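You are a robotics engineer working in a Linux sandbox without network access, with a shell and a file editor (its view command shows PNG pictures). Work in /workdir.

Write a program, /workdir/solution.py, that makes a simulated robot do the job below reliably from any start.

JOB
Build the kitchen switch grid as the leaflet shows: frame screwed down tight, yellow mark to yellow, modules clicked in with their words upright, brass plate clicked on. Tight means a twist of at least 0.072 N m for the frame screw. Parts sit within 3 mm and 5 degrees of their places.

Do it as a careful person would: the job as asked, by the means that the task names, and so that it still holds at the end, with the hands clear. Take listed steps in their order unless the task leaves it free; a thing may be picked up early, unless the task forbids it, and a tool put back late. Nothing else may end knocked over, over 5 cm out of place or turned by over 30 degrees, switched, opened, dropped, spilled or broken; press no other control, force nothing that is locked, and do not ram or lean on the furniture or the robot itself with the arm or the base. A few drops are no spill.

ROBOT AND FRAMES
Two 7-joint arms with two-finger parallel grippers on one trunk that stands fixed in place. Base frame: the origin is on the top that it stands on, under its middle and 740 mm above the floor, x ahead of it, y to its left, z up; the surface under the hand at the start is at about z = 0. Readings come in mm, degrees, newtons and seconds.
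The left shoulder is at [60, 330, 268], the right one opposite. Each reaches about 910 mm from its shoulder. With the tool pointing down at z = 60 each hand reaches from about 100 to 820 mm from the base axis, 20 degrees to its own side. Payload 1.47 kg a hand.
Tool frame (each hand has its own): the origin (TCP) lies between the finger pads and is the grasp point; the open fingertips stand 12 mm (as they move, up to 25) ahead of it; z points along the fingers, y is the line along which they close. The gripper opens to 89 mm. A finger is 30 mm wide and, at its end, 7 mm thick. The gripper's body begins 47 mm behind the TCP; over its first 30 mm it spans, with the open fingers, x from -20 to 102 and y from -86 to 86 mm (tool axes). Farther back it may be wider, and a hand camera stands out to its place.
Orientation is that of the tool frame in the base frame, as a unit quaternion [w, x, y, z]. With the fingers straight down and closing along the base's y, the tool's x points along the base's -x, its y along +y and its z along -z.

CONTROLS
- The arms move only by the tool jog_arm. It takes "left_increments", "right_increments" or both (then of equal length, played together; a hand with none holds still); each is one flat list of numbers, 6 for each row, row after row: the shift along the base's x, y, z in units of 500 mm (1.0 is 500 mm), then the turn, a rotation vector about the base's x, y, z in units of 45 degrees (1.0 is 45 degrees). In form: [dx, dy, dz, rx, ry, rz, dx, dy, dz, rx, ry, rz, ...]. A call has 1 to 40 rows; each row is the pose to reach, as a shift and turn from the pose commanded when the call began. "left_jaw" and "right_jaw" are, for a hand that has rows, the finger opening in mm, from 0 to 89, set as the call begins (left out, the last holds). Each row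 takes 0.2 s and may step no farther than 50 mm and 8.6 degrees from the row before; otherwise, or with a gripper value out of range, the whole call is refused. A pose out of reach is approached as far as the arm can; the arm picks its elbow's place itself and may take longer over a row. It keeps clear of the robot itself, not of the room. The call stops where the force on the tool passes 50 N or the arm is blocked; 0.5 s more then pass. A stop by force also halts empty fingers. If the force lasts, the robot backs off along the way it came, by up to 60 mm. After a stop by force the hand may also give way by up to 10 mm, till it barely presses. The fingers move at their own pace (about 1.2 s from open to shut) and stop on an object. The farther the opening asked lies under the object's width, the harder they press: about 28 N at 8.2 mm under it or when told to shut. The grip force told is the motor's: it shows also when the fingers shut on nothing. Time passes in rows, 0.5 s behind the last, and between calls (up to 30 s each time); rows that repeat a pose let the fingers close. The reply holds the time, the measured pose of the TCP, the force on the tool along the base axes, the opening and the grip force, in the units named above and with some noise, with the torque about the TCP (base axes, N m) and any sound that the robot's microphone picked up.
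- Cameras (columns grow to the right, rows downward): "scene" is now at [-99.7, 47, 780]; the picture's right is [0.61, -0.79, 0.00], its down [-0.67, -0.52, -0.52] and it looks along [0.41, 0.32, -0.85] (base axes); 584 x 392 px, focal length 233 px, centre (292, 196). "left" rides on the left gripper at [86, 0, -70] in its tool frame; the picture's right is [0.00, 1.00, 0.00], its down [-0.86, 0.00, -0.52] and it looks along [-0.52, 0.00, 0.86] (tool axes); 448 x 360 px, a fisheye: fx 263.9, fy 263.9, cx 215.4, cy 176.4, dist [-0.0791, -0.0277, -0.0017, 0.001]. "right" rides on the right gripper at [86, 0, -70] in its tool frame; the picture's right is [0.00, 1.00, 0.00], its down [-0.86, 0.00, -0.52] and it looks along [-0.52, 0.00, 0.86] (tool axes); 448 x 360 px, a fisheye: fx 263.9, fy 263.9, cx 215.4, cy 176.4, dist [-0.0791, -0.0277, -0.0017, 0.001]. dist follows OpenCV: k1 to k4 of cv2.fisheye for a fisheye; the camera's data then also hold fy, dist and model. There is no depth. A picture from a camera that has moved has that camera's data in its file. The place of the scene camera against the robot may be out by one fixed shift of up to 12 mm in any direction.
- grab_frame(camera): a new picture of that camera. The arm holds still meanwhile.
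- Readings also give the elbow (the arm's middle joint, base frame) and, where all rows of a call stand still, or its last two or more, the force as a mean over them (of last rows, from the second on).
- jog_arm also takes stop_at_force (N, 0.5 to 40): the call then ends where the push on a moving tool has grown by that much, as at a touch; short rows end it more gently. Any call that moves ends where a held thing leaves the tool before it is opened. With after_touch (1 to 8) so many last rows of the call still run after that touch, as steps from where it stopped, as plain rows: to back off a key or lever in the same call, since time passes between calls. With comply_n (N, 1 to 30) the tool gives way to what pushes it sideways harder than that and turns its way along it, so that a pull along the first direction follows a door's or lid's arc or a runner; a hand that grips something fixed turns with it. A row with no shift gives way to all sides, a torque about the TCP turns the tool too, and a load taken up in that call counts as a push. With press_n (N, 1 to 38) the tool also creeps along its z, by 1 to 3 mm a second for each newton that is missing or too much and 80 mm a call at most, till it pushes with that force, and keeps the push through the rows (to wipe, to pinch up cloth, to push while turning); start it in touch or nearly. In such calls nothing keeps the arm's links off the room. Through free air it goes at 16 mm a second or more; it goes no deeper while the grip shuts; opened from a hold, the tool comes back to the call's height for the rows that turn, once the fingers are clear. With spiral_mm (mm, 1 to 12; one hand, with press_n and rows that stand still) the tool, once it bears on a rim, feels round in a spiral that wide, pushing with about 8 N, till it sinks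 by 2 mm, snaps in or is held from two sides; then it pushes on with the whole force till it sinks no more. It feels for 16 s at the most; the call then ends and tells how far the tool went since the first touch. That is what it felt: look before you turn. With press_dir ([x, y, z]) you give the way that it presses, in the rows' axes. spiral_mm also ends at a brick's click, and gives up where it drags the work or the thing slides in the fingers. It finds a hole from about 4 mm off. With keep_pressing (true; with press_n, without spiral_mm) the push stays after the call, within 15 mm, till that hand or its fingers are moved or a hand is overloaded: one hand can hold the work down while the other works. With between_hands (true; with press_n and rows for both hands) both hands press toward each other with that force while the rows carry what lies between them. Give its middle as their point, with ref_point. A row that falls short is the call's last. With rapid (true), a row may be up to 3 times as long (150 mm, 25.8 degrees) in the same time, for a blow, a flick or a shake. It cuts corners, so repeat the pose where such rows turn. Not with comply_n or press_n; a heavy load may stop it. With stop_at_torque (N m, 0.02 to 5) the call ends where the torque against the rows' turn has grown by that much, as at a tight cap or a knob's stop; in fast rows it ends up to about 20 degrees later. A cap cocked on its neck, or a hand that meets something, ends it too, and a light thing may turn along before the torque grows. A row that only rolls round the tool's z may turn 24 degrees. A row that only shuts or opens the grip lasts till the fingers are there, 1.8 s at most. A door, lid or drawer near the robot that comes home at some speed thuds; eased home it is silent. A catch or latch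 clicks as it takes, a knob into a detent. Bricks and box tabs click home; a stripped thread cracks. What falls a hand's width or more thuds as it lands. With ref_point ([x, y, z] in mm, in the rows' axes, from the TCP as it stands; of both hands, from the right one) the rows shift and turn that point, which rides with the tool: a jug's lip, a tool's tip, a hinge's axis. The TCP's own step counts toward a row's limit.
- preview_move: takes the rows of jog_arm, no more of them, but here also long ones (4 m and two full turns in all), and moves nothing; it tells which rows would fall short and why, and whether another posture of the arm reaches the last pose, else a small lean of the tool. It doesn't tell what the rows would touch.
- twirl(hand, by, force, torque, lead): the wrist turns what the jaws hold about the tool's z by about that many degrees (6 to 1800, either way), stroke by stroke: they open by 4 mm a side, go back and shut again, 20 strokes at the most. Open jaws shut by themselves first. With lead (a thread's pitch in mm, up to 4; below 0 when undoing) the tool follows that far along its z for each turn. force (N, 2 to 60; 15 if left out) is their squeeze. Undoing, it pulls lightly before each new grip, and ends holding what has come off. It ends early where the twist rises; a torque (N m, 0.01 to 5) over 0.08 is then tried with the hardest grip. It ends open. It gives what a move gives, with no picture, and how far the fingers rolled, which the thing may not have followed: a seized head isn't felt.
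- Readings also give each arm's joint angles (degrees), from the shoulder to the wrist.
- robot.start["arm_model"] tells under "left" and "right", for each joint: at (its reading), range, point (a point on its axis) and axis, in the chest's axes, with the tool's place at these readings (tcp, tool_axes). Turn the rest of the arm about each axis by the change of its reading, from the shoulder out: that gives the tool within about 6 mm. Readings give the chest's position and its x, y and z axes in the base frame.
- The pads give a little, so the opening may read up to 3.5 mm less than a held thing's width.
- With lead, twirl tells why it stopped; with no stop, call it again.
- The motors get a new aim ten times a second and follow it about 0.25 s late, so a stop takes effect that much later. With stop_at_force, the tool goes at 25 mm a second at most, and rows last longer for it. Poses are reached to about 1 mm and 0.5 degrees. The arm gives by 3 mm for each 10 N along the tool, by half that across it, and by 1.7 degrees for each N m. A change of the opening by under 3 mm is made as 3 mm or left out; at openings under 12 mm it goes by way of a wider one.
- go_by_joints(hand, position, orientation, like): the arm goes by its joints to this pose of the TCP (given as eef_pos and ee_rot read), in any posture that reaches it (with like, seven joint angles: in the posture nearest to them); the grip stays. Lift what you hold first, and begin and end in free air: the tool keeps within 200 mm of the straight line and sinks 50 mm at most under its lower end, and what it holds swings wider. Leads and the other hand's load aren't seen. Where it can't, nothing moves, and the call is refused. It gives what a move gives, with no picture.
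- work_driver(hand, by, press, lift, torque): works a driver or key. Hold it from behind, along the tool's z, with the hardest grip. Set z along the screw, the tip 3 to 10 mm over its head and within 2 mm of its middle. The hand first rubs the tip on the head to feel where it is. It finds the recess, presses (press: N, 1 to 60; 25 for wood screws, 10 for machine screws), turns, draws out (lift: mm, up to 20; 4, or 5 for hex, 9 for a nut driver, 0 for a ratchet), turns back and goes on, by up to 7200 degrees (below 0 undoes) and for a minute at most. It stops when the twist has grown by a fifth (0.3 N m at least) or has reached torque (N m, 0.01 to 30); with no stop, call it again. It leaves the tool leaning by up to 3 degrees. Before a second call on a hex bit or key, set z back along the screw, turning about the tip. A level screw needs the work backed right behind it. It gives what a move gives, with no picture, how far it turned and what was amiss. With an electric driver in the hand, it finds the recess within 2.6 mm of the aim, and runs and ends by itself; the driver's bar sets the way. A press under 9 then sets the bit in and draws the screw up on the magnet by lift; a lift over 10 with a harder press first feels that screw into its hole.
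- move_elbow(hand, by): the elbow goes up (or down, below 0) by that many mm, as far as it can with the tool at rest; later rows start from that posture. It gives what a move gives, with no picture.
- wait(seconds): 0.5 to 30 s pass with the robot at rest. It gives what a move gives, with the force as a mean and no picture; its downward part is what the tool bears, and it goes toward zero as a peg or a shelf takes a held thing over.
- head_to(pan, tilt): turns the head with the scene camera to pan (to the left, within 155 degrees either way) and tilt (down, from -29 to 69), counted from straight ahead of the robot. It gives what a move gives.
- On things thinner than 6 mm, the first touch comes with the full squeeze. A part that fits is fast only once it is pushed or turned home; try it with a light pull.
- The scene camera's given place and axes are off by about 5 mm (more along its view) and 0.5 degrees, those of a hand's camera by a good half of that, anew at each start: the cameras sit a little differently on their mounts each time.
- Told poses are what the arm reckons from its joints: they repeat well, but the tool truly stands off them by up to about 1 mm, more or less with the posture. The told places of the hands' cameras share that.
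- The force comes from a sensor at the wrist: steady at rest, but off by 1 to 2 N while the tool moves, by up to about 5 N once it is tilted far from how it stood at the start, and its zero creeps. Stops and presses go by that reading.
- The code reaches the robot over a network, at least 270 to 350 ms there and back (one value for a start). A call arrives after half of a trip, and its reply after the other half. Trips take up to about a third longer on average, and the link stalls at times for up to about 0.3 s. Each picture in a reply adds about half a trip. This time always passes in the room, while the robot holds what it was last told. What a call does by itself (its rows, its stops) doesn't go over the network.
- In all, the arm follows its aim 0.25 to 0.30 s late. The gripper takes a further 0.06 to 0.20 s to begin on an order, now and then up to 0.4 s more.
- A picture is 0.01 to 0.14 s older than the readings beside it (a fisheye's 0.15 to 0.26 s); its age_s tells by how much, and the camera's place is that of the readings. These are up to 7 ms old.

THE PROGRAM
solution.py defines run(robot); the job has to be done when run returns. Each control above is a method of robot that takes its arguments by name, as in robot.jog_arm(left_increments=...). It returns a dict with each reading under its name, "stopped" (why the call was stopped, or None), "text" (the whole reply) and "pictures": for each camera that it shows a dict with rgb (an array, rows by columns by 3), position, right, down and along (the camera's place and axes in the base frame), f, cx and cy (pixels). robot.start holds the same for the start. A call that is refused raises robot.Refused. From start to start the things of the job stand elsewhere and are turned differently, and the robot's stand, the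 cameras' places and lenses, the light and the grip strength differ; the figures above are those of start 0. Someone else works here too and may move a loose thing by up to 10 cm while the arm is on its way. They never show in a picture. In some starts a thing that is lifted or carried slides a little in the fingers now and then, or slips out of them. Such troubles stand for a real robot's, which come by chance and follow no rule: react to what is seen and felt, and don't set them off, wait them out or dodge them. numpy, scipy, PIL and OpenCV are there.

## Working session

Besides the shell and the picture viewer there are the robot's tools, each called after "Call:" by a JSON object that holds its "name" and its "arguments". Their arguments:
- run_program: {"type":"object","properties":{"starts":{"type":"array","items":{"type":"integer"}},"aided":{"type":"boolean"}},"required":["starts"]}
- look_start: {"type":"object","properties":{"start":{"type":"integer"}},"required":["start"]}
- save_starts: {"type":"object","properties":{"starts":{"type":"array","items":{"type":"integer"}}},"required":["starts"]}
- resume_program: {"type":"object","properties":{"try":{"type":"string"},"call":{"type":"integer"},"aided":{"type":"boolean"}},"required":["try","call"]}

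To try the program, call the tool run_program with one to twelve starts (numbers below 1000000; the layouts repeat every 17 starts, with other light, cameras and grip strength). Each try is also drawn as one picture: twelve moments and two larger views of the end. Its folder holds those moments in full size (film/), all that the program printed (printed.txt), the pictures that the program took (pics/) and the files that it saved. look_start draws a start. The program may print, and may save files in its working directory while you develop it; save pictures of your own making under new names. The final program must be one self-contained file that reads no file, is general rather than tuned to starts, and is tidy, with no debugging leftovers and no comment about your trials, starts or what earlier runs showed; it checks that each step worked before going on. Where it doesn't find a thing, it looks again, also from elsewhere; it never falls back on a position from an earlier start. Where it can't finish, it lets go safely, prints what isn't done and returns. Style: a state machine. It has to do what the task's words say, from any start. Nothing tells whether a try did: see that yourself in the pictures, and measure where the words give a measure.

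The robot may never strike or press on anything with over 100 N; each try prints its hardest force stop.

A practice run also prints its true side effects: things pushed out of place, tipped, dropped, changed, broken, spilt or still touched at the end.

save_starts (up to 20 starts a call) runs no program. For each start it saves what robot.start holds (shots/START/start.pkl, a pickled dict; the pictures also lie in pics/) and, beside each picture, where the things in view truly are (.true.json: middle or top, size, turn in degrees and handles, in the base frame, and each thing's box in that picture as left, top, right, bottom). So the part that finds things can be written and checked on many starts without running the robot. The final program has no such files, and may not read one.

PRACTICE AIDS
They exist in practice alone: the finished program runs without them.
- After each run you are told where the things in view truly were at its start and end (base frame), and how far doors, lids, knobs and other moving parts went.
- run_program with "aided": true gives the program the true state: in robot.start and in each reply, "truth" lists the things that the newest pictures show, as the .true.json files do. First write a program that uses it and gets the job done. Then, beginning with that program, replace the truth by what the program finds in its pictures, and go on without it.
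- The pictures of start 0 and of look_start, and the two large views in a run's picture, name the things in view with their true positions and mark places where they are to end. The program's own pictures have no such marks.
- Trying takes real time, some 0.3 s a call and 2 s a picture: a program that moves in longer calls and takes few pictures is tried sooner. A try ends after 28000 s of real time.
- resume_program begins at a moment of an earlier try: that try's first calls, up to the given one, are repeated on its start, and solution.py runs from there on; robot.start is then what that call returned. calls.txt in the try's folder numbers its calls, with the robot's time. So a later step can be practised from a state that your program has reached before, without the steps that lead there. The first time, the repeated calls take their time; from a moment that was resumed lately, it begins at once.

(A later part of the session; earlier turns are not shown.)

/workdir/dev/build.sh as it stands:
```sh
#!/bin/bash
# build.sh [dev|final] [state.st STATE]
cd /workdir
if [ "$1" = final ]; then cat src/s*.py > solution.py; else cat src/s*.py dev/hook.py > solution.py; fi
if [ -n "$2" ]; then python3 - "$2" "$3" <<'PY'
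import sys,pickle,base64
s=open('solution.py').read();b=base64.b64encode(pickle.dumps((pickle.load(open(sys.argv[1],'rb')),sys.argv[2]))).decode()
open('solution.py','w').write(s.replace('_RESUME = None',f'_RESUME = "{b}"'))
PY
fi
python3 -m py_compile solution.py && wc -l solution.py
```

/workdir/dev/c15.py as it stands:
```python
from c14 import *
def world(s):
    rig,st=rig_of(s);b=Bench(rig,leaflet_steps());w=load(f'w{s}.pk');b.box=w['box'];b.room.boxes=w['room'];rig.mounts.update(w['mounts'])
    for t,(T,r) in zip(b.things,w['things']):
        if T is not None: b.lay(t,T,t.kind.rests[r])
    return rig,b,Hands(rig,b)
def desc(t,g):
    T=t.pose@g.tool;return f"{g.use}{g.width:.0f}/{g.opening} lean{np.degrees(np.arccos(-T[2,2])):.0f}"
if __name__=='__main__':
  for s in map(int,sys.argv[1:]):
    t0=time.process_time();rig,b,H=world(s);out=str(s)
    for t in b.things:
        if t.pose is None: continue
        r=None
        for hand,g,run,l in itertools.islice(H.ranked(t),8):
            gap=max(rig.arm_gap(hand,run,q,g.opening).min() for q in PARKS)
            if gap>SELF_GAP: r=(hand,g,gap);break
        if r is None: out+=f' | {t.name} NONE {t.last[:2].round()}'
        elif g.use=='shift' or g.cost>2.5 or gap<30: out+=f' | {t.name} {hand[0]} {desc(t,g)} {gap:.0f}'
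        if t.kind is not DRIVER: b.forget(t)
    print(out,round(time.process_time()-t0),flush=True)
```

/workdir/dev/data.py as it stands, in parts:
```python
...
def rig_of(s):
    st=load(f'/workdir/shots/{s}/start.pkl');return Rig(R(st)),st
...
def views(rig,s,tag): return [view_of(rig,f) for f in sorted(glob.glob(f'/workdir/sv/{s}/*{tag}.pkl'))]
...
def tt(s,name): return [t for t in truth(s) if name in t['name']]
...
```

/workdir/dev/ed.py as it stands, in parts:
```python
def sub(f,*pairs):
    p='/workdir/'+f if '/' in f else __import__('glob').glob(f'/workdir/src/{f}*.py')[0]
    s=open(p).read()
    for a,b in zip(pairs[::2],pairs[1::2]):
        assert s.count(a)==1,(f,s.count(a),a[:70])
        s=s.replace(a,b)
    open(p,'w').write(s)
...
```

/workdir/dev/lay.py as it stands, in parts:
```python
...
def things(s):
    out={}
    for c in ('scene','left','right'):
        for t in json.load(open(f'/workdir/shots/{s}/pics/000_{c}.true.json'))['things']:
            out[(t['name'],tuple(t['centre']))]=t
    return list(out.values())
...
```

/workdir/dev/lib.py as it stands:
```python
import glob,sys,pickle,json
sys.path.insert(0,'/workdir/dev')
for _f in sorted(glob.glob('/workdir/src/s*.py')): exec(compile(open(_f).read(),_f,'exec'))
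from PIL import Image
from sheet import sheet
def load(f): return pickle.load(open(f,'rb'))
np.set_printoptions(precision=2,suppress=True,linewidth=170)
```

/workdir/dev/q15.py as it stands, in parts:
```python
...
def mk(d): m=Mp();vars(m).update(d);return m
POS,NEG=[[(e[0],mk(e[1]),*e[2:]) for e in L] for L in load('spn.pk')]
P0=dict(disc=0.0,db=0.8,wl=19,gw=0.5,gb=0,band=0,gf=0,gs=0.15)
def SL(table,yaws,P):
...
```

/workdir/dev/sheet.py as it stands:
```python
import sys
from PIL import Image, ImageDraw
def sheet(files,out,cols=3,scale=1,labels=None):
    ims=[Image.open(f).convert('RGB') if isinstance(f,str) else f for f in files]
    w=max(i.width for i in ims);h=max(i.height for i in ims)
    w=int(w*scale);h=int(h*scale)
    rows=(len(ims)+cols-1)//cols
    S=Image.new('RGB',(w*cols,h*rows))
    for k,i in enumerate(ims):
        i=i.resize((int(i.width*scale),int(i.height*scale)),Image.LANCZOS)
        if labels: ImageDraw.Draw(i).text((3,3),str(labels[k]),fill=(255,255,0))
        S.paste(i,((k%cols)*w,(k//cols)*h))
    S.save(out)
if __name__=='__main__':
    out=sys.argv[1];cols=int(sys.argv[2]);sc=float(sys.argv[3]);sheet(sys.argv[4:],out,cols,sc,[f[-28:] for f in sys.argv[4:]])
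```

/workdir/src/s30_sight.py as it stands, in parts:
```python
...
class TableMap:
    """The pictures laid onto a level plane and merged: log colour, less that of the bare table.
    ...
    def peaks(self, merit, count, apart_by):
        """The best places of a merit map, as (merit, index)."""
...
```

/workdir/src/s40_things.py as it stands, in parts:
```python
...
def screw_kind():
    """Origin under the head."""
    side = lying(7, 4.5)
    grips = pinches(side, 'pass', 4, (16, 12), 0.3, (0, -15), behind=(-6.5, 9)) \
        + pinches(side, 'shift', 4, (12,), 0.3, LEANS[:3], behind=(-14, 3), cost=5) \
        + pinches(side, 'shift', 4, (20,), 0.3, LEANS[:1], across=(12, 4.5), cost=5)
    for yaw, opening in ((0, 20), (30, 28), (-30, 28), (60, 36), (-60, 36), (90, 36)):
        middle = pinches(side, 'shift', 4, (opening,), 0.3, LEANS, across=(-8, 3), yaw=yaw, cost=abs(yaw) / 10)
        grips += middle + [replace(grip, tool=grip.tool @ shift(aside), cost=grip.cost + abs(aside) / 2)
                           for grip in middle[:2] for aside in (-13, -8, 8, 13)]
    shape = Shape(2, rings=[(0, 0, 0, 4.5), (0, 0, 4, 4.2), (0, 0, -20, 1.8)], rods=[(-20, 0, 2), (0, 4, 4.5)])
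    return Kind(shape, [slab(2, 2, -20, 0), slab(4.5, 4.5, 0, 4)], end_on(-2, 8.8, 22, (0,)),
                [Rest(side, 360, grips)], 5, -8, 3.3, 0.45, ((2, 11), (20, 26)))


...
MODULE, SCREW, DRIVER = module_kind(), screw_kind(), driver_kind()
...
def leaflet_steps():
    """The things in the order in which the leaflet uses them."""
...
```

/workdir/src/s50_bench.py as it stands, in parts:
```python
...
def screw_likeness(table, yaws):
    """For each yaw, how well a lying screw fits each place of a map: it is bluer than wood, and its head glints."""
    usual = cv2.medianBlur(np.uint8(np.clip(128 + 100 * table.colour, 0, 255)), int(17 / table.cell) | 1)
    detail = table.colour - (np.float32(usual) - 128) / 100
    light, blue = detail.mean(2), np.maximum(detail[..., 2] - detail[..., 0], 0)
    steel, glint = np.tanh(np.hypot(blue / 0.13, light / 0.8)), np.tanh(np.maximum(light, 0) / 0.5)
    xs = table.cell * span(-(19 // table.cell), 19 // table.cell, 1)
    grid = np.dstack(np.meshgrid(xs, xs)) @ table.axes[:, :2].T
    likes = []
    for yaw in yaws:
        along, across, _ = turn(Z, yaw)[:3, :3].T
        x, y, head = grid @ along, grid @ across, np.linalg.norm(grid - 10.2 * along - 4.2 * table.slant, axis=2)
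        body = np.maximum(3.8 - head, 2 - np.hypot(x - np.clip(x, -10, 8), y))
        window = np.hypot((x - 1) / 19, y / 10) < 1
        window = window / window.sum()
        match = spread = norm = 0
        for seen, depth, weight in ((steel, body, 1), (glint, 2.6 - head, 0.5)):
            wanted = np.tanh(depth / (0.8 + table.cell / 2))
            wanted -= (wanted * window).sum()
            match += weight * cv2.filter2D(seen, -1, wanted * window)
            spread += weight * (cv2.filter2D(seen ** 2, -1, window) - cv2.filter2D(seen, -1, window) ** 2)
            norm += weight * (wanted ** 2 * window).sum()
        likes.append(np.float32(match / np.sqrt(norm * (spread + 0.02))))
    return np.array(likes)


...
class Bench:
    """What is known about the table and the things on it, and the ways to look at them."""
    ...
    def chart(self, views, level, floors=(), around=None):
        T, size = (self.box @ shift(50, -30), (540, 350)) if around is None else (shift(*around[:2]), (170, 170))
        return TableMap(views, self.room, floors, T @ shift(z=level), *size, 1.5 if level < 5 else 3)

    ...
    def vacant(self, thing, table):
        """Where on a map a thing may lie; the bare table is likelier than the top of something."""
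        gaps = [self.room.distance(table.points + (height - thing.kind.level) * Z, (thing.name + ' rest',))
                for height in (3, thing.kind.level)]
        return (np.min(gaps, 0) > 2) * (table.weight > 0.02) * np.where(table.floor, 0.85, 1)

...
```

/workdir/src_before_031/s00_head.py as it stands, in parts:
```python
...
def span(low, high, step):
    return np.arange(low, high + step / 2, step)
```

```bash
cd /workdir && cat src/s70_fit.py src/s80_job.py; cat dev/hook.py
```

```text
# ---------------------------------------------------------------- fitting the parts

TIGHT = 0.2        # N m; well over the 0.072 that is asked and far from harming the thread
PITCH = 0.7        # of the screws
SNAPPED = 6.5      # a module that has not snapped in yet stands higher than this over its seat


class Fitter:
    """The steps of the leaflet, each for a thing that a hand holds end-on."""

    def __init__(self, rig, bench, hands):
        self.rig, self.bench, self.hands = rig, bench, hands

    def side_view(self, hand, point):
        """The other hand's picture of a point, taken across this hand's own line of sight."""
        other, own = OTHER[hand], heading(-self.rig.tool(hand)[:3, 0])
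        self.rig.jaws(other, 89)
        runs = [[eye_on(point, distance, own + yaw, tilt)] for distance, tilt in ((250, 25), (300, 20), (340, 5))
                for yaw in (90, -90, 65, -65, 115, -115, 40, -40, 140, -140)]
        try:
            self.rig.reach(other, runs, gap=25, together=True)
        except Trouble:
            return []
        return [self.bench.snap(other)]

    def come_over(self, thing, seat, above):
        """Carry a held thing to some way over its seat; gives the pose of the seat that suits the arm."""
        rig, bench, hand = self.rig, self.bench, thing.hand
        outward = bench.box[:3, 3] - rig.arms[hand].foot
        seats = sorted(bench.seats(thing.kind, seat), key=lambda T: -outward @ (T @ inverse(thing.in_hand))[:3, 0])
        runs = [[shift(z=z) @ T @ inverse(thing.in_hand) for z in (above + 35, -5)] for T in seats]
        if rig.postures(hand, runs, skip=bench.built())[1].max() <= 0:
            raise Askew(f'the {hand} hand cannot fit the {thing.name} from this grip')
        seat = seats[rig.reach(hand, runs, skip=bench.built())]
        rig.move(hand, shift(z=above + 6) @ seat @ inverse(thing.in_hand))
        return seat

    def line_up(self, thing, place, above):
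        """Bring a held thing to hang right over its seat; gives the tool's pose that would seat it."""
        rig, bench, hand = self.rig, self.bench, thing.hand
        seat = self.come_over(thing, place, above)
        goal = seat @ inverse(thing.in_hand)
        for _ in range(3):
            self.hands.check_hold(thing)
            views = [bench.snap(hand)] + self.side_view(hand, apply(seat, (0, 0, 15)))
            off = bench.measure_held(thing, views, True)[0]
            before, goal = goal, off @ seat @ inverse(thing.in_hand)
            if -goal[2, 2] < np.cos(np.radians(20)):
                raise Askew(f'the {thing.name} sits askew in the fingers')
            if not rig.allows(hand, shift(z=-12) @ goal):
                rig.park(OTHER[hand], rig.joints(hand))
            rig.move(hand, shift(z=above) @ goal, 10)
            if np.less(apart(before, goal), (4, 3)).all():
                break
        return goal

    def feel_in(self, thing, goal, force, inside, stuck):
        """Lower a thing to a touch; feel round if it then stands more than 'inside' over its seat."""
        rig, hand = self.rig, thing.hand
        rig.touch(hand, shift(z=-4) @ goal, 3, 1.5)
        if rig.over(hand, goal) > inside:
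            rig.jog(hand, hold=2, press_n=force, spiral_mm=3, press_dir=[0, 0, -1])
        if rig.over(hand, goal) > stuck:
            rig.ease(hand)
            self.hands.withdraw(hand, 40)
            raise Trouble(f'the {thing.name} does not go into its place')

    def click_home(self, hand, goal):
        """Press ever harder till it clicks, with all that the arm may give if need be."""
        rig = self.rig
        clicked = any(rig.press(hand, force, rows, give) for force, rows, give
                      in ((5, 3, 2), (14, 8, 2), (26, 8, 3), (38, 8, 3), (38, 8, 1.5)))
        for _ in range(0 if clicked else 3):
            reply = rig.jog(hand, rig.tool(hand) @ shift(z=1.2), hold=2, comply_n=2)
            clicked = clicks(reply)
            if clicked or reply['stopped']:
                break
        return clicked and rig.over(hand, goal) < SNAPPED

    def stand_over(self, point, opening, yaws, above=14):
        """Bring the nearer hand, empty, over a point of the assembly; gives it and its pose with the tips there."""
        rig, tips = self.rig, point + finger_reach(opening) * Z
        trouble = None
        for hand in sorted(HANDS, key=lambda h: np.linalg.norm(rig.tool(h)[:3, 3] - tips)):
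            rig.jaws(hand, opening)
            goals = sorted((down(tips, yaw) for yaw in yaws), key=lambda T: apart(T, rig.tool(hand))[1])
            try:
                goal = goals[rig.reach(hand, [[shift(z=35) @ T, T] for T in goals], skip=self.bench.built())]
                rig.move(hand, shift(z=above) @ goal)
                return hand, goal
            except Trouble as refusal:
                trouble = refusal
        raise trouble

    def frame(self, thing):
        hand = thing.hand
        self.feel_in(thing, self.line_up(thing, thing.seat, 20), 6, 2, 2.5)
        self.rig.ease(hand)
        self.hands.let_go(thing)
        self.hands.withdraw(hand, 110)
        self.bench.frame = self.bench.see_seated(thing, hand)
        self.bench.lay(thing, self.bench.frame)

    def screw(self, thing):
        """Feel the screw into its hole."""
        goal = self.line_up(thing, thing.seat, 27)
        self.feel_in(thing, goal, 3, 4.5, 12)
        self.rig.ease(thing.hand)
        self.bench.lay(thing, goal @ thing.in_hand)
        self.hands.let_go(thing, 20)

    def run_down(self, screw):
        """Turn a screw that stands in its hole down with the fingers."""
        rig = self.rig
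        hand = min(HANDS, key=lambda h: np.linalg.norm(rig.tool(h)[:3, 3] - screw.last))
        goal = down(screw.pose[:3, 3] + finger_reach(20) * Z, heading(-rig.tool(hand)[:3, 0]))
        if apart(goal, rig.tool(hand))[0] < 20:
            rig.move(hand, shift(z=8) @ goal, 3)
        else:
            hand, goal = self.stand_over(screw.pose[:3, 3], 20, range(0, 360, 45))
        rig.touch(hand, shift(z=-4) @ goal, 2, 1)
        goal = shift(z=rig.over(hand, goal)) @ goal
        rig.move(hand, shift(z=3) @ goal)
        if abs(rig.jaws(hand, 0) - screw.grip.width) > 2:
            rig.jaws(hand, 20)
            self.hands.withdraw(hand, 40)
            self.bench.forget(screw)
            raise Trouble(f'the {screw.name} does not stand in its hole')
        for lead in (PITCH, PITCH / 10, PITCH / 10, PITCH / 10):    # lower down the fingers would meet the frame
            why = rig.call('twirl', hand=hand, by=950, force=15, lead=lead)['stopped'] or ''
            rig.aim[hand] = rig.tool(hand)
            if any(float(twist) > 0.04 for twist in re.findall(r'([\d.]+) N m', why)):
                break
            rig.move(hand, shift(z=1.3) @ goal)
        self.hands.withdraw(hand, 40)

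    def tighten(self, driver, screw):
        rig, hand = self.rig, driver.hand
        for _ in range(4):
            goal = self.line_up(driver, np.add(screw.seat, (0, 0, 4)), 8)
            reply = rig.call('work_driver', hand=hand, by=2400, press=10, lift=4, torque=TIGHT)
            rig.aim[hand], low = rig.tool(hand), rig.over(hand, goal) < 2.5
            rig.move(hand, shift(z=30) @ rig.tool(hand), 10)
            if 'twist' in (reply['stopped'] or '') and low:
                return
        raise Trouble(f'the {screw.name} does not come tight')

    def module(self, thing):
        rig, hand = self.rig, thing.hand
        goal = self.line_up(thing, thing.seat, 28)
        if word_below(thing, self.bench.snap(hand), rig.tool(hand) @ thing.in_hand) < 0:
            thing.in_hand = thing.in_hand @ turn(Z, 180)
            self.hands.withdraw(hand, 35)
            goal = self.line_up(thing, thing.seat, 28)
        self.feel_in(thing, goal, 8, 18, 18)
        clicked = self.click_home(hand, goal)
        rig.ease(hand)
        if not clicked and not (rig.touch(hand, shift(z=8) @ rig.tool(hand), 4) and rig.over(hand, goal) < SNAPPED):
            self.hands.withdraw(hand, 40)
            raise Trouble(f'the {thing.name} does not click in')
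        self.hands.let_go(thing, 42)
        self.bench.lay(thing, self.bench.seats(MODULE, thing.seat)[0])
        self.hands.withdraw(hand)

    def plate(self, thing):
        """Let the plate down over the modules' heads."""
        hand = thing.hand
        goal = self.line_up(thing, thing.seat, 24)
        self.rig.touch(hand, goal, 3, 1)
        self.hands.let_go(thing, 44)
        self.bench.lay(thing, goal @ thing.in_hand)
        self.hands.withdraw(hand, 40)

    def press_plate(self, thing):
        """Push on the plate's middle with shut fingers; if it lies on the heads, drag and rub it into place first."""
        rig, lying = self.rig, flat(*thing.pose[:2, 3], heading(thing.pose[:3, 0]))
        seat = min(self.bench.seats(PLATE, thing.seat), key=lambda T: apart(T, lying)[1])
        lying[2, 3] = seat[2, 3]
        hand, start = self.stand_over(lying[:3, 3], 0, heading(lying[:3, 0]) + np.array([0, 180]), 22)
        goal = seat @ inverse(lying) @ start
        self.bench.forget(thing)
        rig.touch(hand, shift(z=-2) @ start, 3, 1)
        rig.press(hand, 4, 3)
        if rig.over(hand, goal) > 4:
            rig.jog(hand, shift(z=rig.over(hand, goal)) @ goal, 1.5, 2, press_n=5)
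        for radius in (1.0, 2.0, 3.0):
            if rig.over(hand, goal) > 4:
                rig.rub(hand, radius, 5)
        clicked = rig.over(hand, goal) < 4 and self.click_home(hand, goal)
        self.hands.withdraw(hand, 110)
        if not clicked:
            raise Trouble('the plate does not click on')
        self.bench.lay(thing, self.bench.see_seated(thing, hand))


# ---------------------------------------------------------------- the state machine

class State(Enum):
    FIND_BOX = auto()
    SURVEY = auto()
    NEXT = auto()
    FIND = auto()
    PICK = auto()
    HAND_OVER = auto()
    SHIFT = auto()
    FIT = auto()
    SECURE = auto()
    PUT_BACK = auto()
    RECOVER = auto()
    GIVE_UP = auto()
    CLEAR = auto()
    END = auto()


MOST_TROUBLES, MOST_TURNS = 16, 70     # in one step of the leaflet


class Job:
    """Each state is a method that does its part, checks it and names the next state."""

    def __init__(self, robot):
        self.rig = Rig(robot)
        self.things = leaflet_steps()
        self.bench = Bench(self.rig, self.things)
        self.hands = Hands(self.rig, self.bench)
        self.fitter = Fitter(self.rig, self.bench, self.hands)
        self.thing = self.trouble = None
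        self.troubles, self.turns, self.surveyed, self.tight = 0, 0, False, []

    def run(self, state=State.FIND_BOX):
        while state is not State.END:
            try:
                state = getattr(self, state.name.lower())()
            except Trouble as trouble:
                print(f'{state.name}: {trouble}')
                self.trouble, self.troubles = trouble, self.troubles + 1
                state = {State.GIVE_UP: State.CLEAR, State.CLEAR: State.END}.get(
                    state, State.RECOVER if self.troubles < MOST_TROUBLES else State.GIVE_UP)
        self.report()

    def report(self):
        undone = [f'{thing.name} not fitted' for thing in self.things if not thing.done and thing.kind is not DRIVER]
        undone += [f'{thing.name} not tight' for thing in self.things if thing.kind is SCREW and thing not in self.tight]
        undone += [f'{thing.name} not put back' for thing in self.things if thing.kind is DRIVER and self.astray(thing)]
        print('Not done: ' + ', '.join(undone) if undone else 'The switch grid is built.')

    @staticmethod
    def astray(tool):
        if tool.home is None or tool.pose is None:
            return tool.home is not None
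        return np.linalg.norm(tool.last - apply(tool.home, (0, 0, tool.kind.middle))) > 30 \
            or tool.pose[:3, 2] @ tool.home[:3, 2] < np.cos(np.radians(15))

    def find_box(self):
        for pan, tilt in ((None, None), (0, 58), (35, 58), (-35, 58), (0, 40)):
            if pan is not None:
                self.rig.call('head_to', pan=pan, tilt=tilt)
            if self.bench.spot_box(self.bench.snap('scene')):
                return State.SURVEY
        raise Trouble('the box and the leaflet are not in sight')

    def survey(self):
        bench, views = self.bench, []
        for hand in HANDS:
            self.rig.jaws(hand, 89)
            ahead = heading(bench.box[:3, 3] - self.rig.arms[hand].foot)
            for yaw, tilt in ((-110, 0), (-30, -5), (40, 5), (110, -10)):
                views += bench.look(apply(bench.box, (0, 0, 45)), 215, tilt, (ahead + yaw, ahead + 0.7 * yaw), (hand,))
        views += bench.sweep()
        bench.calibrate(views)
        bench.survey(views)
        self.surveyed = True
        return State.NEXT

    def next(self):
        """Choose what to do from how the first unfinished thing lies or is held."""
        thing = next((thing for thing in self.things
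                      if not thing.done or thing.kind is DRIVER and self.astray(thing)), None)
        if thing is not self.thing:
            self.thing, self.troubles, self.turns = thing, 0, 0
        self.turns += 1
        if thing is None:
            return State.CLEAR
        if self.turns > MOST_TURNS:
            return State.GIVE_UP
        if thing.hand is None:
            if thing.pose is not None and thing.rest is None:
                return State.SECURE
            return State.FIND if thing.pose is None else State.PICK
        if thing.grip.use == 'shift':
            return State.SHIFT
        if thing.grip.use == 'pass':
            return State.PUT_BACK if thing.done else State.HAND_OVER
        return State.HAND_OVER if thing.done else State.FIT

    def find(self):
        thing = self.thing
        self.bench.find(thing, thing.last if thing.misses and thing.misses % 5 == 0 else None)
        if thing.kind is PLATE and np.linalg.norm(thing.last - apply(self.bench.frame, thing.seat)) < 45:
            thing.rest = None    # it lies on the modules, from where it is pushed into place
        return State.NEXT

    def pick(self):
        self.hands.pick(self.thing)
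        return State.NEXT

    def hand_over(self):
        self.hands.hand_over(self.thing)
        return State.NEXT

    def shift(self):
        self.hands.set_aside(self.thing)
        return State.NEXT

    def fit(self):
        thing, fitter = self.thing, self.fitter
        if thing.kind is DRIVER:
            for screw in self.things:
                if screw.kind is SCREW and screw not in self.tight:
                    fitter.tighten(thing, screw)
                    self.tight.append(screw)
        else:
            {FRAME: fitter.frame, SCREW: fitter.screw, MODULE: fitter.module, PLATE: fitter.plate}[thing.kind](thing)
        thing.done = thing.kind not in (SCREW, PLATE)
        return State.NEXT

    def secure(self):
        """Fasten a screw or the plate, which the hand has only put in place."""
        (self.fitter.run_down if self.thing.kind is SCREW else self.fitter.press_plate)(self.thing)
        self.thing.done = True
        return State.NEXT

    def put_back(self):
        self.hands.put_back(self.thing)
        return State.NEXT

    def recover(self):
        """Get the hands free, and see whether the thing is still in them."""
        rig, thing = self.rig, self.thing
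        if not self.surveyed:
            return State.FIND_BOX
        rig.call('wait', seconds=0.5)
        thing.misses += 1
        if thing.hand and not self.hands.holds(thing):
            self.hands.let_go(thing)
        for hand in HANDS:
            rig.ease(hand)
            rig.aim[hand] = rig.tool(hand)
            if min(rig.room_gap(hand, None)[0], rig.arm_gap(hand, None)[0]) < 12:
                rig.jog(hand, rig.tool(hand) @ shift(z=-45), 15)
        if thing.hand and (isinstance(self.trouble, Askew) or thing.misses % 3 == 0):
            return State.SHIFT
        if thing.rest and thing.misses % 5 == 0:    # what the hands keep missing may be something else
            self.bench.forget(thing)
        return State.NEXT

    def give_up(self):
        """Put down what is held."""
        if self.thing and self.hands.holds(self.thing):
            self.hands.set_aside(self.thing)
        return State.CLEAR

    def clear(self):
        for hand in HANDS:
            self.rig.park(hand, self.rig.joints(OTHER[hand]))
        return State.END


def run(robot):
    Job(robot).run()


# ---- development hooks (never part of the final program)
import pickle as _pk, time as _time, traceback as _tb, base64 as _b64
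_log = open('log.txt', 'w')
_S = dict(n=0, job=None, truth={}, k=0)
def _say(*a):
    print(*a, file=_log, flush=True)
def _r(v, d=1): return np.round(np.asarray(v, float), d).tolist()
def _err(A, B):
    D = inverse(B) @ A; return _r(np.r_[D[:3, 3], np.degrees(Rotation.from_matrix(D[:3, :3]).as_rotvec())])
_call = Rig.call
def _call2(self, control, **k):
    try: r = _call(self, control, **k)
    except Trouble as e:
        _say('   REFUSED', control, e); raise
    _S['n'] += 1
    if control == 'preview_move':
        _say(f"  {_S['n']} preview", r['text'][:200]); return r
    if control == 'grab_frame':
        _S['truth'] = r.get('truth'); return r
    h = k.get('hand') or ('left' if 'left_increments' in k else 'right')
    o = {a: (round(b, 2) if isinstance(b, float) else b) for a, b in k.items() if a not in ('hand', 'position', 'orientation', 'like') and 'incr' not in a}
    if h + '_increments' in k: o['d'] = _r(np.array(k[h + '_increments'][-6:]) * [500, 500, 500, 45, 45, 45])
    extra = [l for l in r['text'].split('\n') if not l.startswith(('left_', 'right_', 'chest', 'head', 't:', 'stopped', 'truth', 'stops so', 'left joints', 'right joints'))]
    _say(f"  {_S['n']} t{r['t']:.0f} {control[:5]} {h[0]}", o, _r(r[h + '_eef_pos']), 'F', r[h + '_force'], 'Tz', r[h + '_ft_torque'][2], 'w', r[h + '_grip_width'], (r['stopped'] or '')[:110], ' '.join(extra)[:260])
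    return r
Rig.call = _call2
def _state(job):
    ts = job.things; ks = lambda t: (t.kind.rests.index(t.rest) if t.rest in t.kind.rests else None)
    return dict(things=[dict(pose=t.pose, rest=ks(t), last=t.last, home=t.home, hand=t.hand, in_hand=t.in_hand, done=t.done,
                             grip=t.grip and dict(vars(t.grip))) for t in ts], boxes=job.rig.room.boxes, mounts=dict(job.rig.mounts),
                camera_shift=job.rig.camera_shift, aim=dict(job.rig.aim), load=dict(job.rig.load), box=job.bench.box, leaflet=job.bench.leaflet,
                frame=job.bench.frame, tight=[ts.index(t) for t in job.tight], cur=ts.index(job.thing) if job.thing else None,
                arms={h: vars(a) for h, a in job.rig.arms.items()},
                read={k: v for k, v in job.rig.now.items() if k not in ('pictures', 'text', 'truth', 'arm_model')})
def _restore(job, d):
    for t, e in zip(job.things, d['things']):
        vars(t).update(e); t.rest = None if e['rest'] is None else t.kind.rests[e['rest']]; t.grip = e['grip'] and Grip(**e['grip'])
    rig, b = job.rig, job.bench
    rig.room.boxes = d['boxes']; rig.mounts.update(d['mounts']); rig.camera_shift = d['camera_shift']; rig.aim = dict(d['aim']); rig.load = dict(d['load'])
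    for h in HANDS: vars(rig.arms[h]).update(d['arms'][h])
    b.box, b.leaflet, b.frame = d['box'], d['leaflet'], d['frame']; job.tight = [job.things[i] for i in d['tight']]
    job.thing = None if d['cur'] is None else job.things[d['cur']]; job.surveyed = True
_snap = Bench.snap
def _snap2(self, camera):
    pic = self.rig.call('grab_frame', camera=camera)['pictures'][camera]
    d = dict(pic); d.update(cam=camera, truth=_S['truth'], state=_state(_S['job'])); d['read'] = d['state']['read']
    _pk.dump(d, open(f"v{_S['n']:04d}_{_S['tag']}.pkl", 'wb')); _say(f"  {_S['n']} snap {camera}")
    return View(self.rig, camera, pic)
Bench.snap = _snap2
def _wrap_state(name):
    f = getattr(Job, name)
    def g(self):
        _S['job'], _S['tag'] = self, name + ('_' + self.thing.name.replace(' ', '') if self.thing else '')
        if name != 'next':
            _say(f"== {_S['tag']} call {_S['n']} cpu {_time.process_time():.0f}")
            _pk.dump(_state(self), open(f"s{_S['n']:04d}_{_S['tag']}.st", 'wb'))
        try: return f(self)
        except Trouble as e:
            _say('!! TROUBLE', type(e).__name__, e); raise
        except Exception:
            _say(_tb.format_exc()); print(_tb.format_exc()[-500:]); return State.END
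    setattr(Job, name, g)
for _s in State:
    if _s is not State.END: _wrap_state(_s.name.lower())
_settle = Bench.settle
def _settle2(self, thing, views, point, *a):
    r = _settle(self, thing, views, point, *a); kind = thing.kind
    if self.things[0].home is not None or len(views) == 1: _say('   settle', round(r[0], 2), 'rest', kind.rests.index(r[2]), _r(apply(r[1], (0, 0, kind.middle)) - point), round(heading((r[1] @ inverse(r[2].pose))[:3, 0])))
    return r
Bench.settle = _settle2
_mh = Bench.measure_held
def _mh2(self, thing, views, over):
    before = thing.in_hand; r = _mh(self, thing, views, over); tool = views[0].tools[thing.hand]; T = tool @ thing.in_hand
    p = thing.grip.tool
    _say('   held', 'vs nominal', _err(thing.in_hand @ p, pose()), 'change', _err(thing.in_hand, before), 'offs', [_r(apply(o, T[:3, 3]) - T[:3, 3]) + [round(heading(o[:3, 0]), 2)] for o in r],
         'like', [round(float(likeness(thing.kind.shape, [v], o @ inverse(r[0]) @ T)[0]), 2) for v, o in zip(views, r)])
    return r
Bench.measure_held = _mh2
_wb = word_below
def word_below(*a):
    r = _wb(*a); _say('   word', round(float(r), 2)); return r
_pick = Hands.hover
def _hover(self, thing):
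    h, g, l = _pick(self, thing); T = thing.pose @ g.tool
    _say('   grip', h, g.use, g.width, g.opening, 'lean', round(float(np.degrees(np.arccos(min(1, -T[2, 2]))))), _r(thing.last), l); return h, g, l
Hands.hover = _hover
_RESUME = None
def run(robot):
    if _RESUME:
        d, first = _pk.loads(_b64.b64decode(_RESUME))
        class _Arm(Arm):
            def __init__(self, *a): self.foot = np.zeros(3)
        globals()['Arm'] = _Arm
        st = robot.start; st.setdefault('arm_model', dict.fromkeys(HANDS))
        for k, v in d['read'].items(): st.setdefault(k, v)
        pics = st.setdefault('pictures', {})
        for h in HANDS: pics.setdefault(h, dict(right=X, down=Y, along=Z, position=X))
        job = Job(robot); _restore(job, d); job.run(State[first])
    else:
        job = Job(robot); job.run()
    print('sim', job.rig.now['t'], 'calls', _S['n'])
```

```bash
cd /workdir && cat dev/q15.py; cat dev/ed.py; cat dev/c14.py; cat dev/rs.py; ls runs | tail -5
```

```text
from lib import *
class Mp: pass
def mk(d): m=Mp();vars(m).update(d);return m
POS,NEG=[[(e[0],mk(e[1]),*e[2:]) for e in L] for L in load('spn.pk')]
P0=dict(disc=0.0,db=0.8,wl=19,gw=0.5,gb=0,band=0,gf=0,gs=0.15)
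def SL(table,yaws,P):
    usual = cv2.medianBlur(np.uint8(np.clip(128 + 100 * table.colour, 0, 255)), int(17 / table.cell) | 1)
    detail = table.colour - (np.float32(usual) - 128) / 100
    light=detail.mean(2);blue=np.maximum(detail[..., 2] - detail[..., 0]+P['disc']*np.minimum(light,0), 0)
    steel=np.tanh(np.hypot(blue / 0.13, np.maximum(light/0.8,-light/P['db'])));glint=np.tanh(np.maximum(light, 0) / 0.5)
    if P['gb']: glint=glint*np.tanh(blue/P['gb'])
    xs = table.cell * span(-(P['wl'] // table.cell), P['wl'] // table.cell, 1)
    grid = np.dstack(np.meshgrid(xs, xs)) @ table.axes[:, :2].T
    likes = []
    for yaw in yaws:
        along, across, _ = turn(Z, yaw)[:3, :3].T
        x, y, head = grid @ along, grid @ across, np.linalg.norm(grid - 10.2 * along - 4.2 * table.slant, axis=2)
        body = np.maximum(3.8 - head, 2 - np.hypot(x - np.clip(x, -10, 8), y))
        window = np.hypot((x - 1) / P['wl'], y / 10) < 1
        window = window / window.sum()
        match = spread = norm = 0
        for seen, depth, weight in ((steel, body, 1), (glint, 2.6 - head, P['gw'])):
            wanted = np.tanh(depth / (0.8 + table.cell / 2))
            wanted -= (wanted * window).sum()
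            match += weight * cv2.filter2D(seen, -1, wanted * window)
            spread += weight * (cv2.filter2D(seen ** 2, -1, window) - cv2.filter2D(seen, -1, window) ** 2)
            norm += weight * (wanted ** 2 * window).sum()
        like=match / np.sqrt(norm * (spread + 0.02))
        if P['gf']: like=like*(1-P['gf']+P['gf']*np.tanh(cv2.dilate(glint,np.uint8(body>0))/P['gs']))
        likes.append(like)
    return np.array(likes)
def ev(P):
    ys=np.arange(0,360,12);p=[];m=[]
    for f,t,y0 in POS:
        L=(SL(t,ys,P)*t.ok).max((1,2));g=np.abs(wrap(ys-y0))<30;p.append(L[g].max());m.append(L[g].max()-L[~g].max())
    n=[(SL(t,ys,P)*t.ok).max() for f,t in NEG]
    return 'pos',np.percentile(p,(0,5,15,50)),'neg',np.percentile(n,(50,80,95,100)),'margin',np.percentile(m,(0,5,15))
for ch in eval(sys.argv[1]): print(ch,*ev({**P0,**ch}),flush=True)
def sub(f,*pairs):
    p='/workdir/'+f if '/' in f else __import__('glob').glob(f'/workdir/src/{f}*.py')[0]
    s=open(p).read()
    for a,b in zip(pairs[::2],pairs[1::2]):
        assert s.count(a)==1,(f,s.count(a),a[:70])
        s=s.replace(a,b)
    open(p,'w').write(s)
def between(f,a,b,new):
    p=__import__('glob').glob(f'/workdir/src/{f}*.py')[0];s=open(p).read()
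    assert s.count(a)==1,(f,a);i=s.index(a);k=len(s) if b is None else s.index(b,i)
    open(p,'w').write(s[:i]+new+s[k:])
from data import *
def tpart(t,kind):
    if kind is MODULE: return flat(*t['centre'][:2],t['yaw']+180)@shift(3.5)@kind.rests[0].pose
    if kind is DRIVER: return flat(*t['centre'][:2],t['yaw']+180)@shift(-102)@kind.rests[0].pose
    return tpose(t)@kind.rests[0].pose
KEY={'frame':'grid frame','left screw':'frame screw','right screw':'frame screw','screwdriver':'driver','brass plate':'brass'}
def key(t): return KEY.get(t.name) or [w for w in('oven','hob','fridge','neon','fuse') if w in t.name][0]
if __name__=='__main__':
  for s in (map(int,sys.argv[1:]) if sys.argv[1:] else range(17)):
    t0=time.process_time();rig,st=rig_of(s);b=Bench(rig,leaflet_steps());ok=b.spot_box(start_views(rig,st)[0])
    L=tpose(tt(s,'leaflet')[0])@shift(0,-96);e0=err(b.leaflet,L)[[0,1,5]]
    V=views(rig,s,'survey')+views(rig,s,'box');b.calibrate(V);b.survey(V)
    out=f"{s} {ok} box {err(b.box,tbox(s))[[0,1,5]].round(1)} leaf {e0.round()} {err(b.leaflet,L)[[0,1,5]].round()}"
    for t in b.things:
        if t.pose is None: out+=f' | {t.name} MISSING';continue
        tr=min(tt(s,key(t)),key=lambda u:np.linalg.norm(u['centre'][:2]-t.last[:2]));r=t.kind.rests[0].pose
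        if t.kind is SCREW:
            d=np.linalg.norm(tr['centre'][:2]-t.last[:2])
            if d>6: out+=f' | {t.name} {d:.0f}'
            continue
        e=err(t.pose@inverse(t.rest.pose),tpart(tr,t.kind)@inverse(r))[[0,1,5]]
        if t.kind is PLATE: e[2]=wrap(e[2],180)
        if t.rest is not t.kind.rests[0] or np.abs(e).max()>4: out+=f' | {t.name} r{t.kind.rests.index(t.rest)} {e.round()}'
    if 'block' not in b.room.boxes or np.linalg.norm(b.room.boxes['block'][0][0][:2,3]-tt(s,'screw block')[0]['centre'][:2])>4: out+=' | block'
    print(out,round(time.process_time()-t0),flush=True)
    pickle.dump(dict(box=b.box,room=b.room.boxes,things=[(t.pose,t.kind.rests.index(t.rest) if t.rest else 0) for t in b.things],mounts=rig.mounts),open(f'w{s}.pk','wb'))
from data import *
from h1 import toolof,TN,MID
src=open('hook.py').read()
exec(src[src.index('def _restore'):src.index('_snap = ')])
_J={}
def job_at(f):
    """job restored to the state saved with picture f, and its view"""
    d=load(f)
    if 'j' not in _J: _J['j']=Job(R(load('/workdir/shots/1/start.pkl')))
    j=_J['j'];import copy as c;_restore(j,c.deepcopy(d['state']));j.rig.now=d['read']
    v=View(j.rig,d['cam'],d);v.rgb=d['rgb'];v.truth=d.get('truth');v.f=f;v.mounts=dict(v.mounts)
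    return j,v
def pics(run,pat): return sorted(glob.glob(f'/workdir/runs/{run}/v*{pat}*.pkl'))
def job_st(f):
    d=load(f);n=int(f.split('start')[1].split('/')[0])
    j=Job(R(load('/workdir/shots/1/start.pkl')));import copy as c;_restore(j,c.deepcopy(d));j.rig.now=d['read'];return j
031_start27
031_start29
031_start30
031_start31
031_start33
```

```bash
cd /workdir/dev && cat > e34.py <<'EOF'
from ed import *
sub('s50',
"""    light, blue = detail.mean(2), np.maximum(detail[..., 2] - detail[..., 0], 0)
    steel, glint = np.tanh(np.hypot(blue / 0.13, light / 0.8)), np.tanh(np.maximum(light, 0) / 0.5)
    xs = table.cell * span(-(19 // table.cell), 19 // table.cell, 1)
""",
"""    light = detail.mean(2)
    blue = np.maximum(detail[..., 2] - detail[..., 0] + 0.1 * np.minimum(light, 0), 0)    # shadows are a little blue
    steel = np.tanh(np.hypot(blue / 0.13, np.maximum(light / 0.8, -light / 2)))
    glint = np.tanh(np.maximum(light, 0) / 0.5) * np.tanh(blue / 0.05)
    xs = table.cell * span(-(25 // table.cell), 25 // table.cell, 1)
""",
"np.hypot((x - 1) / 19, y / 10)","np.hypot((x - 1) / 25, y / 10)",
"""        likes.append(np.float32(match / np.sqrt(norm * (spread + 0.02))))
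""",
"""        shiny = 0.6 + 0.4 * np.tanh(cv2.dilate(glint, np.uint8(body > 0)) / 0.1)
        likes.append(np.float32(shiny * match / np.sqrt(norm * (spread + 0.02))))
""")
sub('s40',"5, -8, 3.3, 0.45,","5, -8, 3.3, 0.48,")
EOF
python3 e34.py && ./build.sh dev && cat lib.py | head -20 && (python3 c14.py 14 0 1 2 3 4 5 6 7 > c14a.txt 2>&1 & python3 c14.py 8 9 10 11 12 13 15 16 > c14b.txt 2>&1; wait; cat c14a.txt c14b.txt)
```

```text
2099 solution.py
import glob,sys,pickle,json
sys.path.insert(0,'/workdir/dev')
for _f in sorted(glob.glob('/workdir/src/s*.py')): exec(compile(open(_f).read(),_f,'exec'))
from PIL import Image
from sheet import sheet
def load(f): return pickle.load(open(f,'rb'))
np.set_printoptions(precision=2,suppress=True,linewidth=170)
14 True box [ 0.2 -0.4 -0.1] leaf [-8. 17.  0.] [3. 0. 0.] 32
0 True box [ 0.2  0.8 -0. ] leaf [-2. -2.  0.] [ 1.  4. -0.] 32
1 True box [ 0.5 -0.5 -0.1] leaf [ 6. 22. -0.] [ 3. -0.  0.] | screwdriver r0 [ 5.  2. -1.] 29
2 True box [-0.1  0.1 -0.1] leaf [ 9. 11.  1.] [3. 2. 0.] 30
3 True box [ 0.4 -0.  -0. ] leaf [ 1.  4. -0.] [ 0.  2. -0.] | right screw 392 28
4 True box [ 0.3 -0.5 -0.1] leaf [13.  1.  1.] [2. 1. 0.] 28
5 True box [0.4 0.4 0. ] leaf [-13.  16.  -0.] [ 5.  4. -1.] 27
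6 True box [ 0.3  0.5 -0. ] leaf [-2. 12.  0.] [ 2.  2. -0.] | screwdriver r0 [ 4.  3. -1.] 27
7 True box [ 0.5  0.4 -0. ] leaf [ 6. 14. -1.] [ 0.  4. -1.] 30
8 True box [-0.6  0.1  0. ] leaf [-8. -3. -1.] [ 0.  1. -0.] | right screw 276 | screwdriver r0 [ 5.  2. -1.] 31
9 True box [ 0.6  0.1 -0. ] leaf [-3.  7. -0.] [ 0.  2. -1.] | right screw 503 32
10 True box [-0.3  0.3  0. ] leaf [-4. 22. -1.] [ 0.  5. -1.] | right screw 9 29
11 True box [ 0.5  0.1 -0.1] leaf [ 4.  6. -0.] [ 2.  5. -0.] | right screw 229 | oven switch r0 [ -3. -17. -81.] 30
12 True box [ 0.6 -0.3 -0. ] leaf [ -0. -10.  -0.] [ 1.  1. -0.] 28
13 True box [ 0.3 -0.5 -0. ] leaf [-19.   7.  -1.] [ 4.  3. -1.] 28
15 True box [-0.  -0.7  0. ] leaf [-9.  2.  0.] [1. 0. 0.] 26
16 True box [ 0.2  0.1 -0. ] leaf [ 8. -4.  1.] [2. 1. 0.] 28
```

```bash
cd /workdir/dev && cat > q16.py <<'EOF'
# cache survey maps for screw search
from data import *
from c14 import *
out={}
for s in map(int,sys.argv[2:]):
    rig,st=rig_of(s);b=Bench(rig,leaflet_steps());w=load(f'w{s}.pk');rig.mounts.update(w['mounts']);b.box=w['box']
    b.room.boxes={k:v for k,v in w['room'].items() if 'screw' not in k or 'driver' in k}
    V=views(rig,s,'survey')+views(rig,s,'box')
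    t=b.chart(V,SCREW.level);t.ok=b.vacant(b.things[1],t)
    per=[]
    for v in V:
        m=b.chart([v],SCREW.level)
        per.append((np.float16(m.colour),np.float16(m.weight),m.slant))
    out[s]=(vars(t),per,[u['centre'][:2] for u in tt(s,'frame screw')])
pickle.dump(out,open(sys.argv[1],'wb'))
EOF
(python3 q16.py sm0.pk 0 1 2 3 4 5 6 7 8 & python3 q16.py sm1.pk 9 10 11 12 13 14 15 16; wait); ls -la sm?.pk
cat > q17.py <<'EOF'
from lib import *
src=open('q15.py').read();exec(src[src.index('class Mp'):src.index('POS,NEG')]+src[src.index('P0='):src.index('def ev')])
D={**load('sm0.pk'),**load('sm1.pk')}
def ev(P):
    tr=[];fa=[];rk=[]
    for s,(t,per,S) in D.items():
        t=mk(t);L=SL(t,range(0,360,15),P).max(0)*t.ok
        pk=TableMap.peaks(t,L,8,20);T=[min(np.linalg.norm(t.points[i][:2]-c) for c in S)<8 for l,i in pk]
        tr+=[max([l for l,i in pk if np.linalg.norm(t.points[i][:2]-c)<8]+[0]) for c in S];fa.append(max(l for (l,i),k in zip(pk,T) if not k))
        rk.append(sum(l>min(tr[-2:]) for (l,i),k in zip(pk,T) if not k))
    return 'true',np.percentile(tr,(0,10,25,50)),'false',np.percentile(fa,(50,80,100)),rk
for ch in eval(sys.argv[1]): print(ch,*ev({**P0,**ch}),flush=True)
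EOF
python3 q17.py "[{},dict(gb=.05,disc=.1,db=2,wl=25,gf=.4,gs=.1),dict(disc=.1,db=2,wl=25),dict(wl=25),dict(disc=.1),dict(gb=.05),dict(gb=.05,disc=.1,db=2,wl=25)]"
```

```text
-rw-r--r-- 1 agent agent 628996604 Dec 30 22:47 sm0.pk
-rw-r--r-- 1 agent agent 569606470 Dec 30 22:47 sm1.pk
{} true [0.59 0.63 0.66 0.7 ] false [0.59 0.63 0.68] [0, 0, 0, 0, 0, 0, 0, 0, 0, 0, 0, 0, 0, 0, 1, 0, 0]
{'gb': 0.05, 'disc': 0.1, 'db': 2, 'wl': 25, 'gf': 0.4, 'gs': 0.1} true [0.   0.45 0.56 0.63] false [0.42 0.5  0.63] [0, 0, 0, 1, 0, 0, 0, 0, 2, 1, 1, 7, 0, 0, 0, 0, 0]
{'disc': 0.1, 'db': 2, 'wl': 25} true [0.43 0.54 0.58 0.63] false [0.48 0.54 0.63] [0, 0, 0, 1, 0, 0, 0, 0, 0, 1, 0, 0, 0, 0, 0, 0, 0]
{'wl': 25} true [0.58 0.62 0.65 0.69] false [0.57 0.61 0.64] [0, 0, 0, 0, 0, 0, 0, 0, 0, 0, 0, 0, 0, 0, 0, 0, 0]
{'disc': 0.1} true [0.52 0.6  0.63 0.67] false [0.57 0.63 0.68] [0, 0, 0, 1, 0, 0, 0, 0, 1, 0, 0, 2, 0, 0, 1, 0, 0]
{'gb': 0.05} true [0.59 0.63 0.66 0.7 ] false [0.6  0.64 0.68] [0, 0, 0, 0, 0, 0, 0, 0, 0, 0, 0, 0, 0, 0, 1, 0, 0]
{'gb': 0.05, 'disc': 0.1, 'db': 2, 'wl': 25} true [0.43 0.54 0.59 0.63] false [0.49 0.54 0.63] [0, 0, 0, 1, 0, 0, 0, 0, 0, 1, 0, 0, 0, 0, 0, 0, 0]
```

```bash
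cd /workdir/dev && (python3 q15.py "[dict(wl=25),dict(wl=25,gb=.05,gf=.4,gs=.1),dict(wl=25,gb=.05,gf=.4,gs=.1,db=1.3),dict(gb=.05,disc=.1,db=2,wl=25,gf=.4,gs=.1)]" & python3 q17.py "[dict(wl=25,gb=.05),dict(wl=25,gb=.05,db=1.3),dict(wl=25,gb=.05,gf=.4,gs=.1),dict(wl=25,gb=.05,gf=.2,gs=.05)]"; wait)
```

```text
{'wl': 25} pos [0.56 0.59 0.7  0.77] neg [0.44 0.5  0.59 0.66] margin [0.   0.02 0.04]
{'wl': 25, 'gb': 0.05, 'gf': 0.4, 'gs': 0.1} pos [0.56 0.59 0.71 0.78] neg [0.38 0.43 0.49 0.65] margin [-0.01  0.03  0.04]
{'wl': 25, 'gb': 0.05} true [0.58 0.62 0.65 0.69] false [0.58 0.61 0.64] [0, 0, 0, 0, 0, 0, 0, 0, 0, 0, 0, 0, 0, 0, 0, 0, 0]
{'wl': 25, 'gb': 0.05, 'gf': 0.4, 'gs': 0.1, 'db': 1.3} pos [0.54 0.62 0.7  0.77] neg [0.33 0.4  0.47 0.66] margin [-0.02  0.03  0.05]
{'gb': 0.05, 'disc': 0.1, 'db': 2, 'wl': 25, 'gf': 0.4, 'gs': 0.1} pos [0.51 0.61 0.66 0.74] neg [0.28 0.37 0.47 0.67] margin [-0.04  0.02  0.06]
{'wl': 25, 'gb': 0.05, 'db': 1.3} true [0.54 0.61 0.64 0.68] false [0.54 0.56 0.61] [0, 0, 0, 0, 0, 0, 0, 0, 0, 0, 0, 0, 0, 0, 0, 0, 0]
{'wl': 25, 'gb': 0.05, 'gf': 0.4, 'gs': 0.1} true [0.   0.53 0.62 0.68] false [0.48 0.53 0.61] [0, 0, 0, 0, 0, 0, 0, 0, 2, 0, 1, 7, 0, 0, 0, 0, 0]
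{'wl': 25, 'gb': 0.05, 'gf': 0.2, 'gs': 0.05} true [0.46 0.59 0.64 0.69] false [0.51 0.55 0.61] [0, 0, 0, 0, 0, 0, 0, 0, 0, 0, 0, 2, 0, 0, 0, 0, 0]
```

```bash
cd /workdir/dev && cat > e35.py <<'EOF'
from ed import *
sub('s50',
"""    light = detail.mean(2)
    blue = np.maximum(detail[..., 2] - detail[..., 0] + 0.1 * np.minimum(light, 0), 0)    # shadows are a little blue
    steel = np.tanh(np.hypot(blue / 0.13, np.maximum(light / 0.8, -light / 2)))
""",
"""    light, blue = detail.mean(2), np.maximum(detail[..., 2] - detail[..., 0], 0)
    steel = np.tanh(np.hypot(blue / 0.13, np.maximum(light / 0.8, -light / 1.3)))
""",
"""        shiny = 0.6 + 0.4 * np.tanh(cv2.dilate(glint, np.uint8(body > 0)) / 0.1)
        likes.append(np.float32(shiny * match / np.sqrt(norm * (spread + 0.02))))
""",
"""        if table.cell < 1:    # from close by, what does not glint anywhere is rather a shadow
            match *= 0.6 + 0.4 * np.tanh(cv2.dilate(glint, np.uint8(body > 0)) / 0.1)
        likes.append(np.float32(match / np.sqrt(norm * (spread + 0.02))))
""")
sub('s40',"5, -8, 3.3, 0.48,","5, -8, 3.3, 0.5,")
EOF
python3 e35.py && ./build.sh dev && rm sm?.pk && cat m1.py | head -70; (python3 c14.py 14 3 8 > c14a.txt 2>&1 & python3 c14.py 9 10 11 > c14b.txt 2>&1; wait; cat c14a.txt c14b.txt)
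```

```text
2099 solution.py
from c15 import *
import lib
class Mock:
    class Refused(Exception): pass
    def __init__(s,n):
        s.start=load(f'/workdir/shots/{n}/start.pkl');s.now=dict(s.start)
        s.A={h:Arm(s.start['arm_model'][h],np.array(s.start['chest position'])) for h in HANDS};s.n=0;s.want=0;s.go=0;s.min={}
    def q(s,h): return np.array(s.now[h+'_joint angles'])
    def set(s,h,q):
        T=s.A[h].tcp(q);x,y,z,w=Rotation.from_matrix(T[:3,:3]).as_quat();s.now=dict(s.now);s.n+=1
        s.now.update({h+'_eef_pos':list(T[:3,3]),h+'_ee_rot':[w,x,y,z],h+'_joint angles':list(q),'stopped':None,'text':'snap','t':s.n});return s.now
    def go_by_joints(s,hand,position,orientation,like): s.go+=1;return s.set(hand,np.array(like))
    def jog_arm(s,**k):
        h='left' if 'left_increments' in k else 'right';r=np.array(k[h+'_increments'][-6:]);T=s.A[h].tcp(s.q(h))
        G=pose(T[:3,3]+r[:3]*500,cv2.Rodrigues(np.radians(r[3:]*45))[0]@T[:3,:3]);q,ok=s.A[h].solve([G],s.q(h))
        if not ok[0]: print('   jog unreachable',h,G[:3,3],q[0].round())
        s.set(h,q[0])
        if h+'_jaw' in k: s.now[h+'_grip_width']=k[h+'_jaw'] or s.want;s.want=0
        return s.now
    def twirl(s,hand,**k): return dict(s.now,stopped='twist 0.1 N m')
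    def work_driver(s,hand,**k): s.jog_arm(**{hand+'_increments':[0,0,-10/500,0,0,0]});return dict(s.now,stopped='twist')
    def wait(s,**k): return s.now
    def preview_move(s,**k): return dict(text='ok',stopped=None)
class FV:
    def __init__(s,rig,c): s.camera=c
Bench.snap=lambda self,c:FV(self.rig,c)
Bench.confirm=lambda self,t,v:bool(v)
Bench.measure_held=lambda self,t,v,o:([pose()]*len(v),(o and len(v)<2 and print('   no side view',t.name)))[0]
import builtins
G=Bench.__init__.__globals__
G['word_below']=lambda *a:1;G['fit']=lambda sh,v,T,*a:T;G['likeness']=lambda *a:[1]
_c=Hands.close_on
def c(self,t,h,g,**k): self.rig.robot.want=g.width;return _c(self,t,h,g)
_rd=Fitter.run_down
def rd(self,s):
    j=self.rig.jaws;self.rig.jaws=lambda h,o:j(h,o or 8.8);_rd(self,s);self.rig.jaws=j
Fitter.run_down=rd
_mt=Hands.meeting
def mt(self,*a):
    r=_mt(self,*a);self.rig.robot.meet=r and self.rig.arms[a[1]].tcp(r[1][0])[:3,3].round();return r
Hands.meeting=mt
_ho=Hands.hand_over
def ho(self,t): _ho(self,t);M.append(tuple(self.rig.robot.meet.astype(int).tolist()))
Hands.hand_over=ho;M=[]
Hands.close_on=c
Hands.feel_head=lambda *a:pose()
def nofind(self,t,d): raise Trouble('find')
Bench.find=nofind
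for s in map(int,sys.argv[1:]):  #
    t0=time.process_time();m=Mock(s);j=Job(m);b=j.bench;w=load(f'w{s}.pk');b.box=w['box'];b.room.boxes=w['room'];j.surveyed=True
    for t,(T,r) in zip(b.things,w['things']):
        if T is not None: b.lay(t,T,t.kind.rests[r])
    if s in(): t=b.things[2];b.lay(t,flat(*min(tt(s,'frame screw'),key=lambda u:-np.linalg.norm(u['centre'][:2]-b.things[1].last[:2]))['centre'][:2],30)@SCREW.rests[0].pose,SCREW.rests[0])
    print('layout',s);j.run(State.NEXT);print('  calls',m.n,'go',m.go,'cpu',round(time.process_time()-t0),b.box[:2,3].round(),sorted(set(M)),flush=True);M.clear()
14 True box [ 0.2 -0.4 -0.1] leaf [-8. 17.  0.] [3. 0. 0.] 33
3 True box [ 0.4 -0.  -0. ] leaf [ 1.  4. -0.] [ 0.  2. -0.] 33
8 True box [-0.6  0.1  0. ] leaf [-8. -3. -1.] [ 0.  1. -0.] | screwdriver r0 [ 5.  2. -1.] 32
9 True box [ 0.6  0.1 -0. ] leaf [-3.  7. -0.] [ 0.  2. -1.] 32
10 True box [-0.3  0.3  0. ] leaf [-4. 22. -1.] [ 0.  5. -1.] 33
11 True box [ 0.5  0.1 -0.1] leaf [ 4.  6. -0.] [ 2.  5. -0.] | oven switch r0 [ -3. -17. -81.] 33
```

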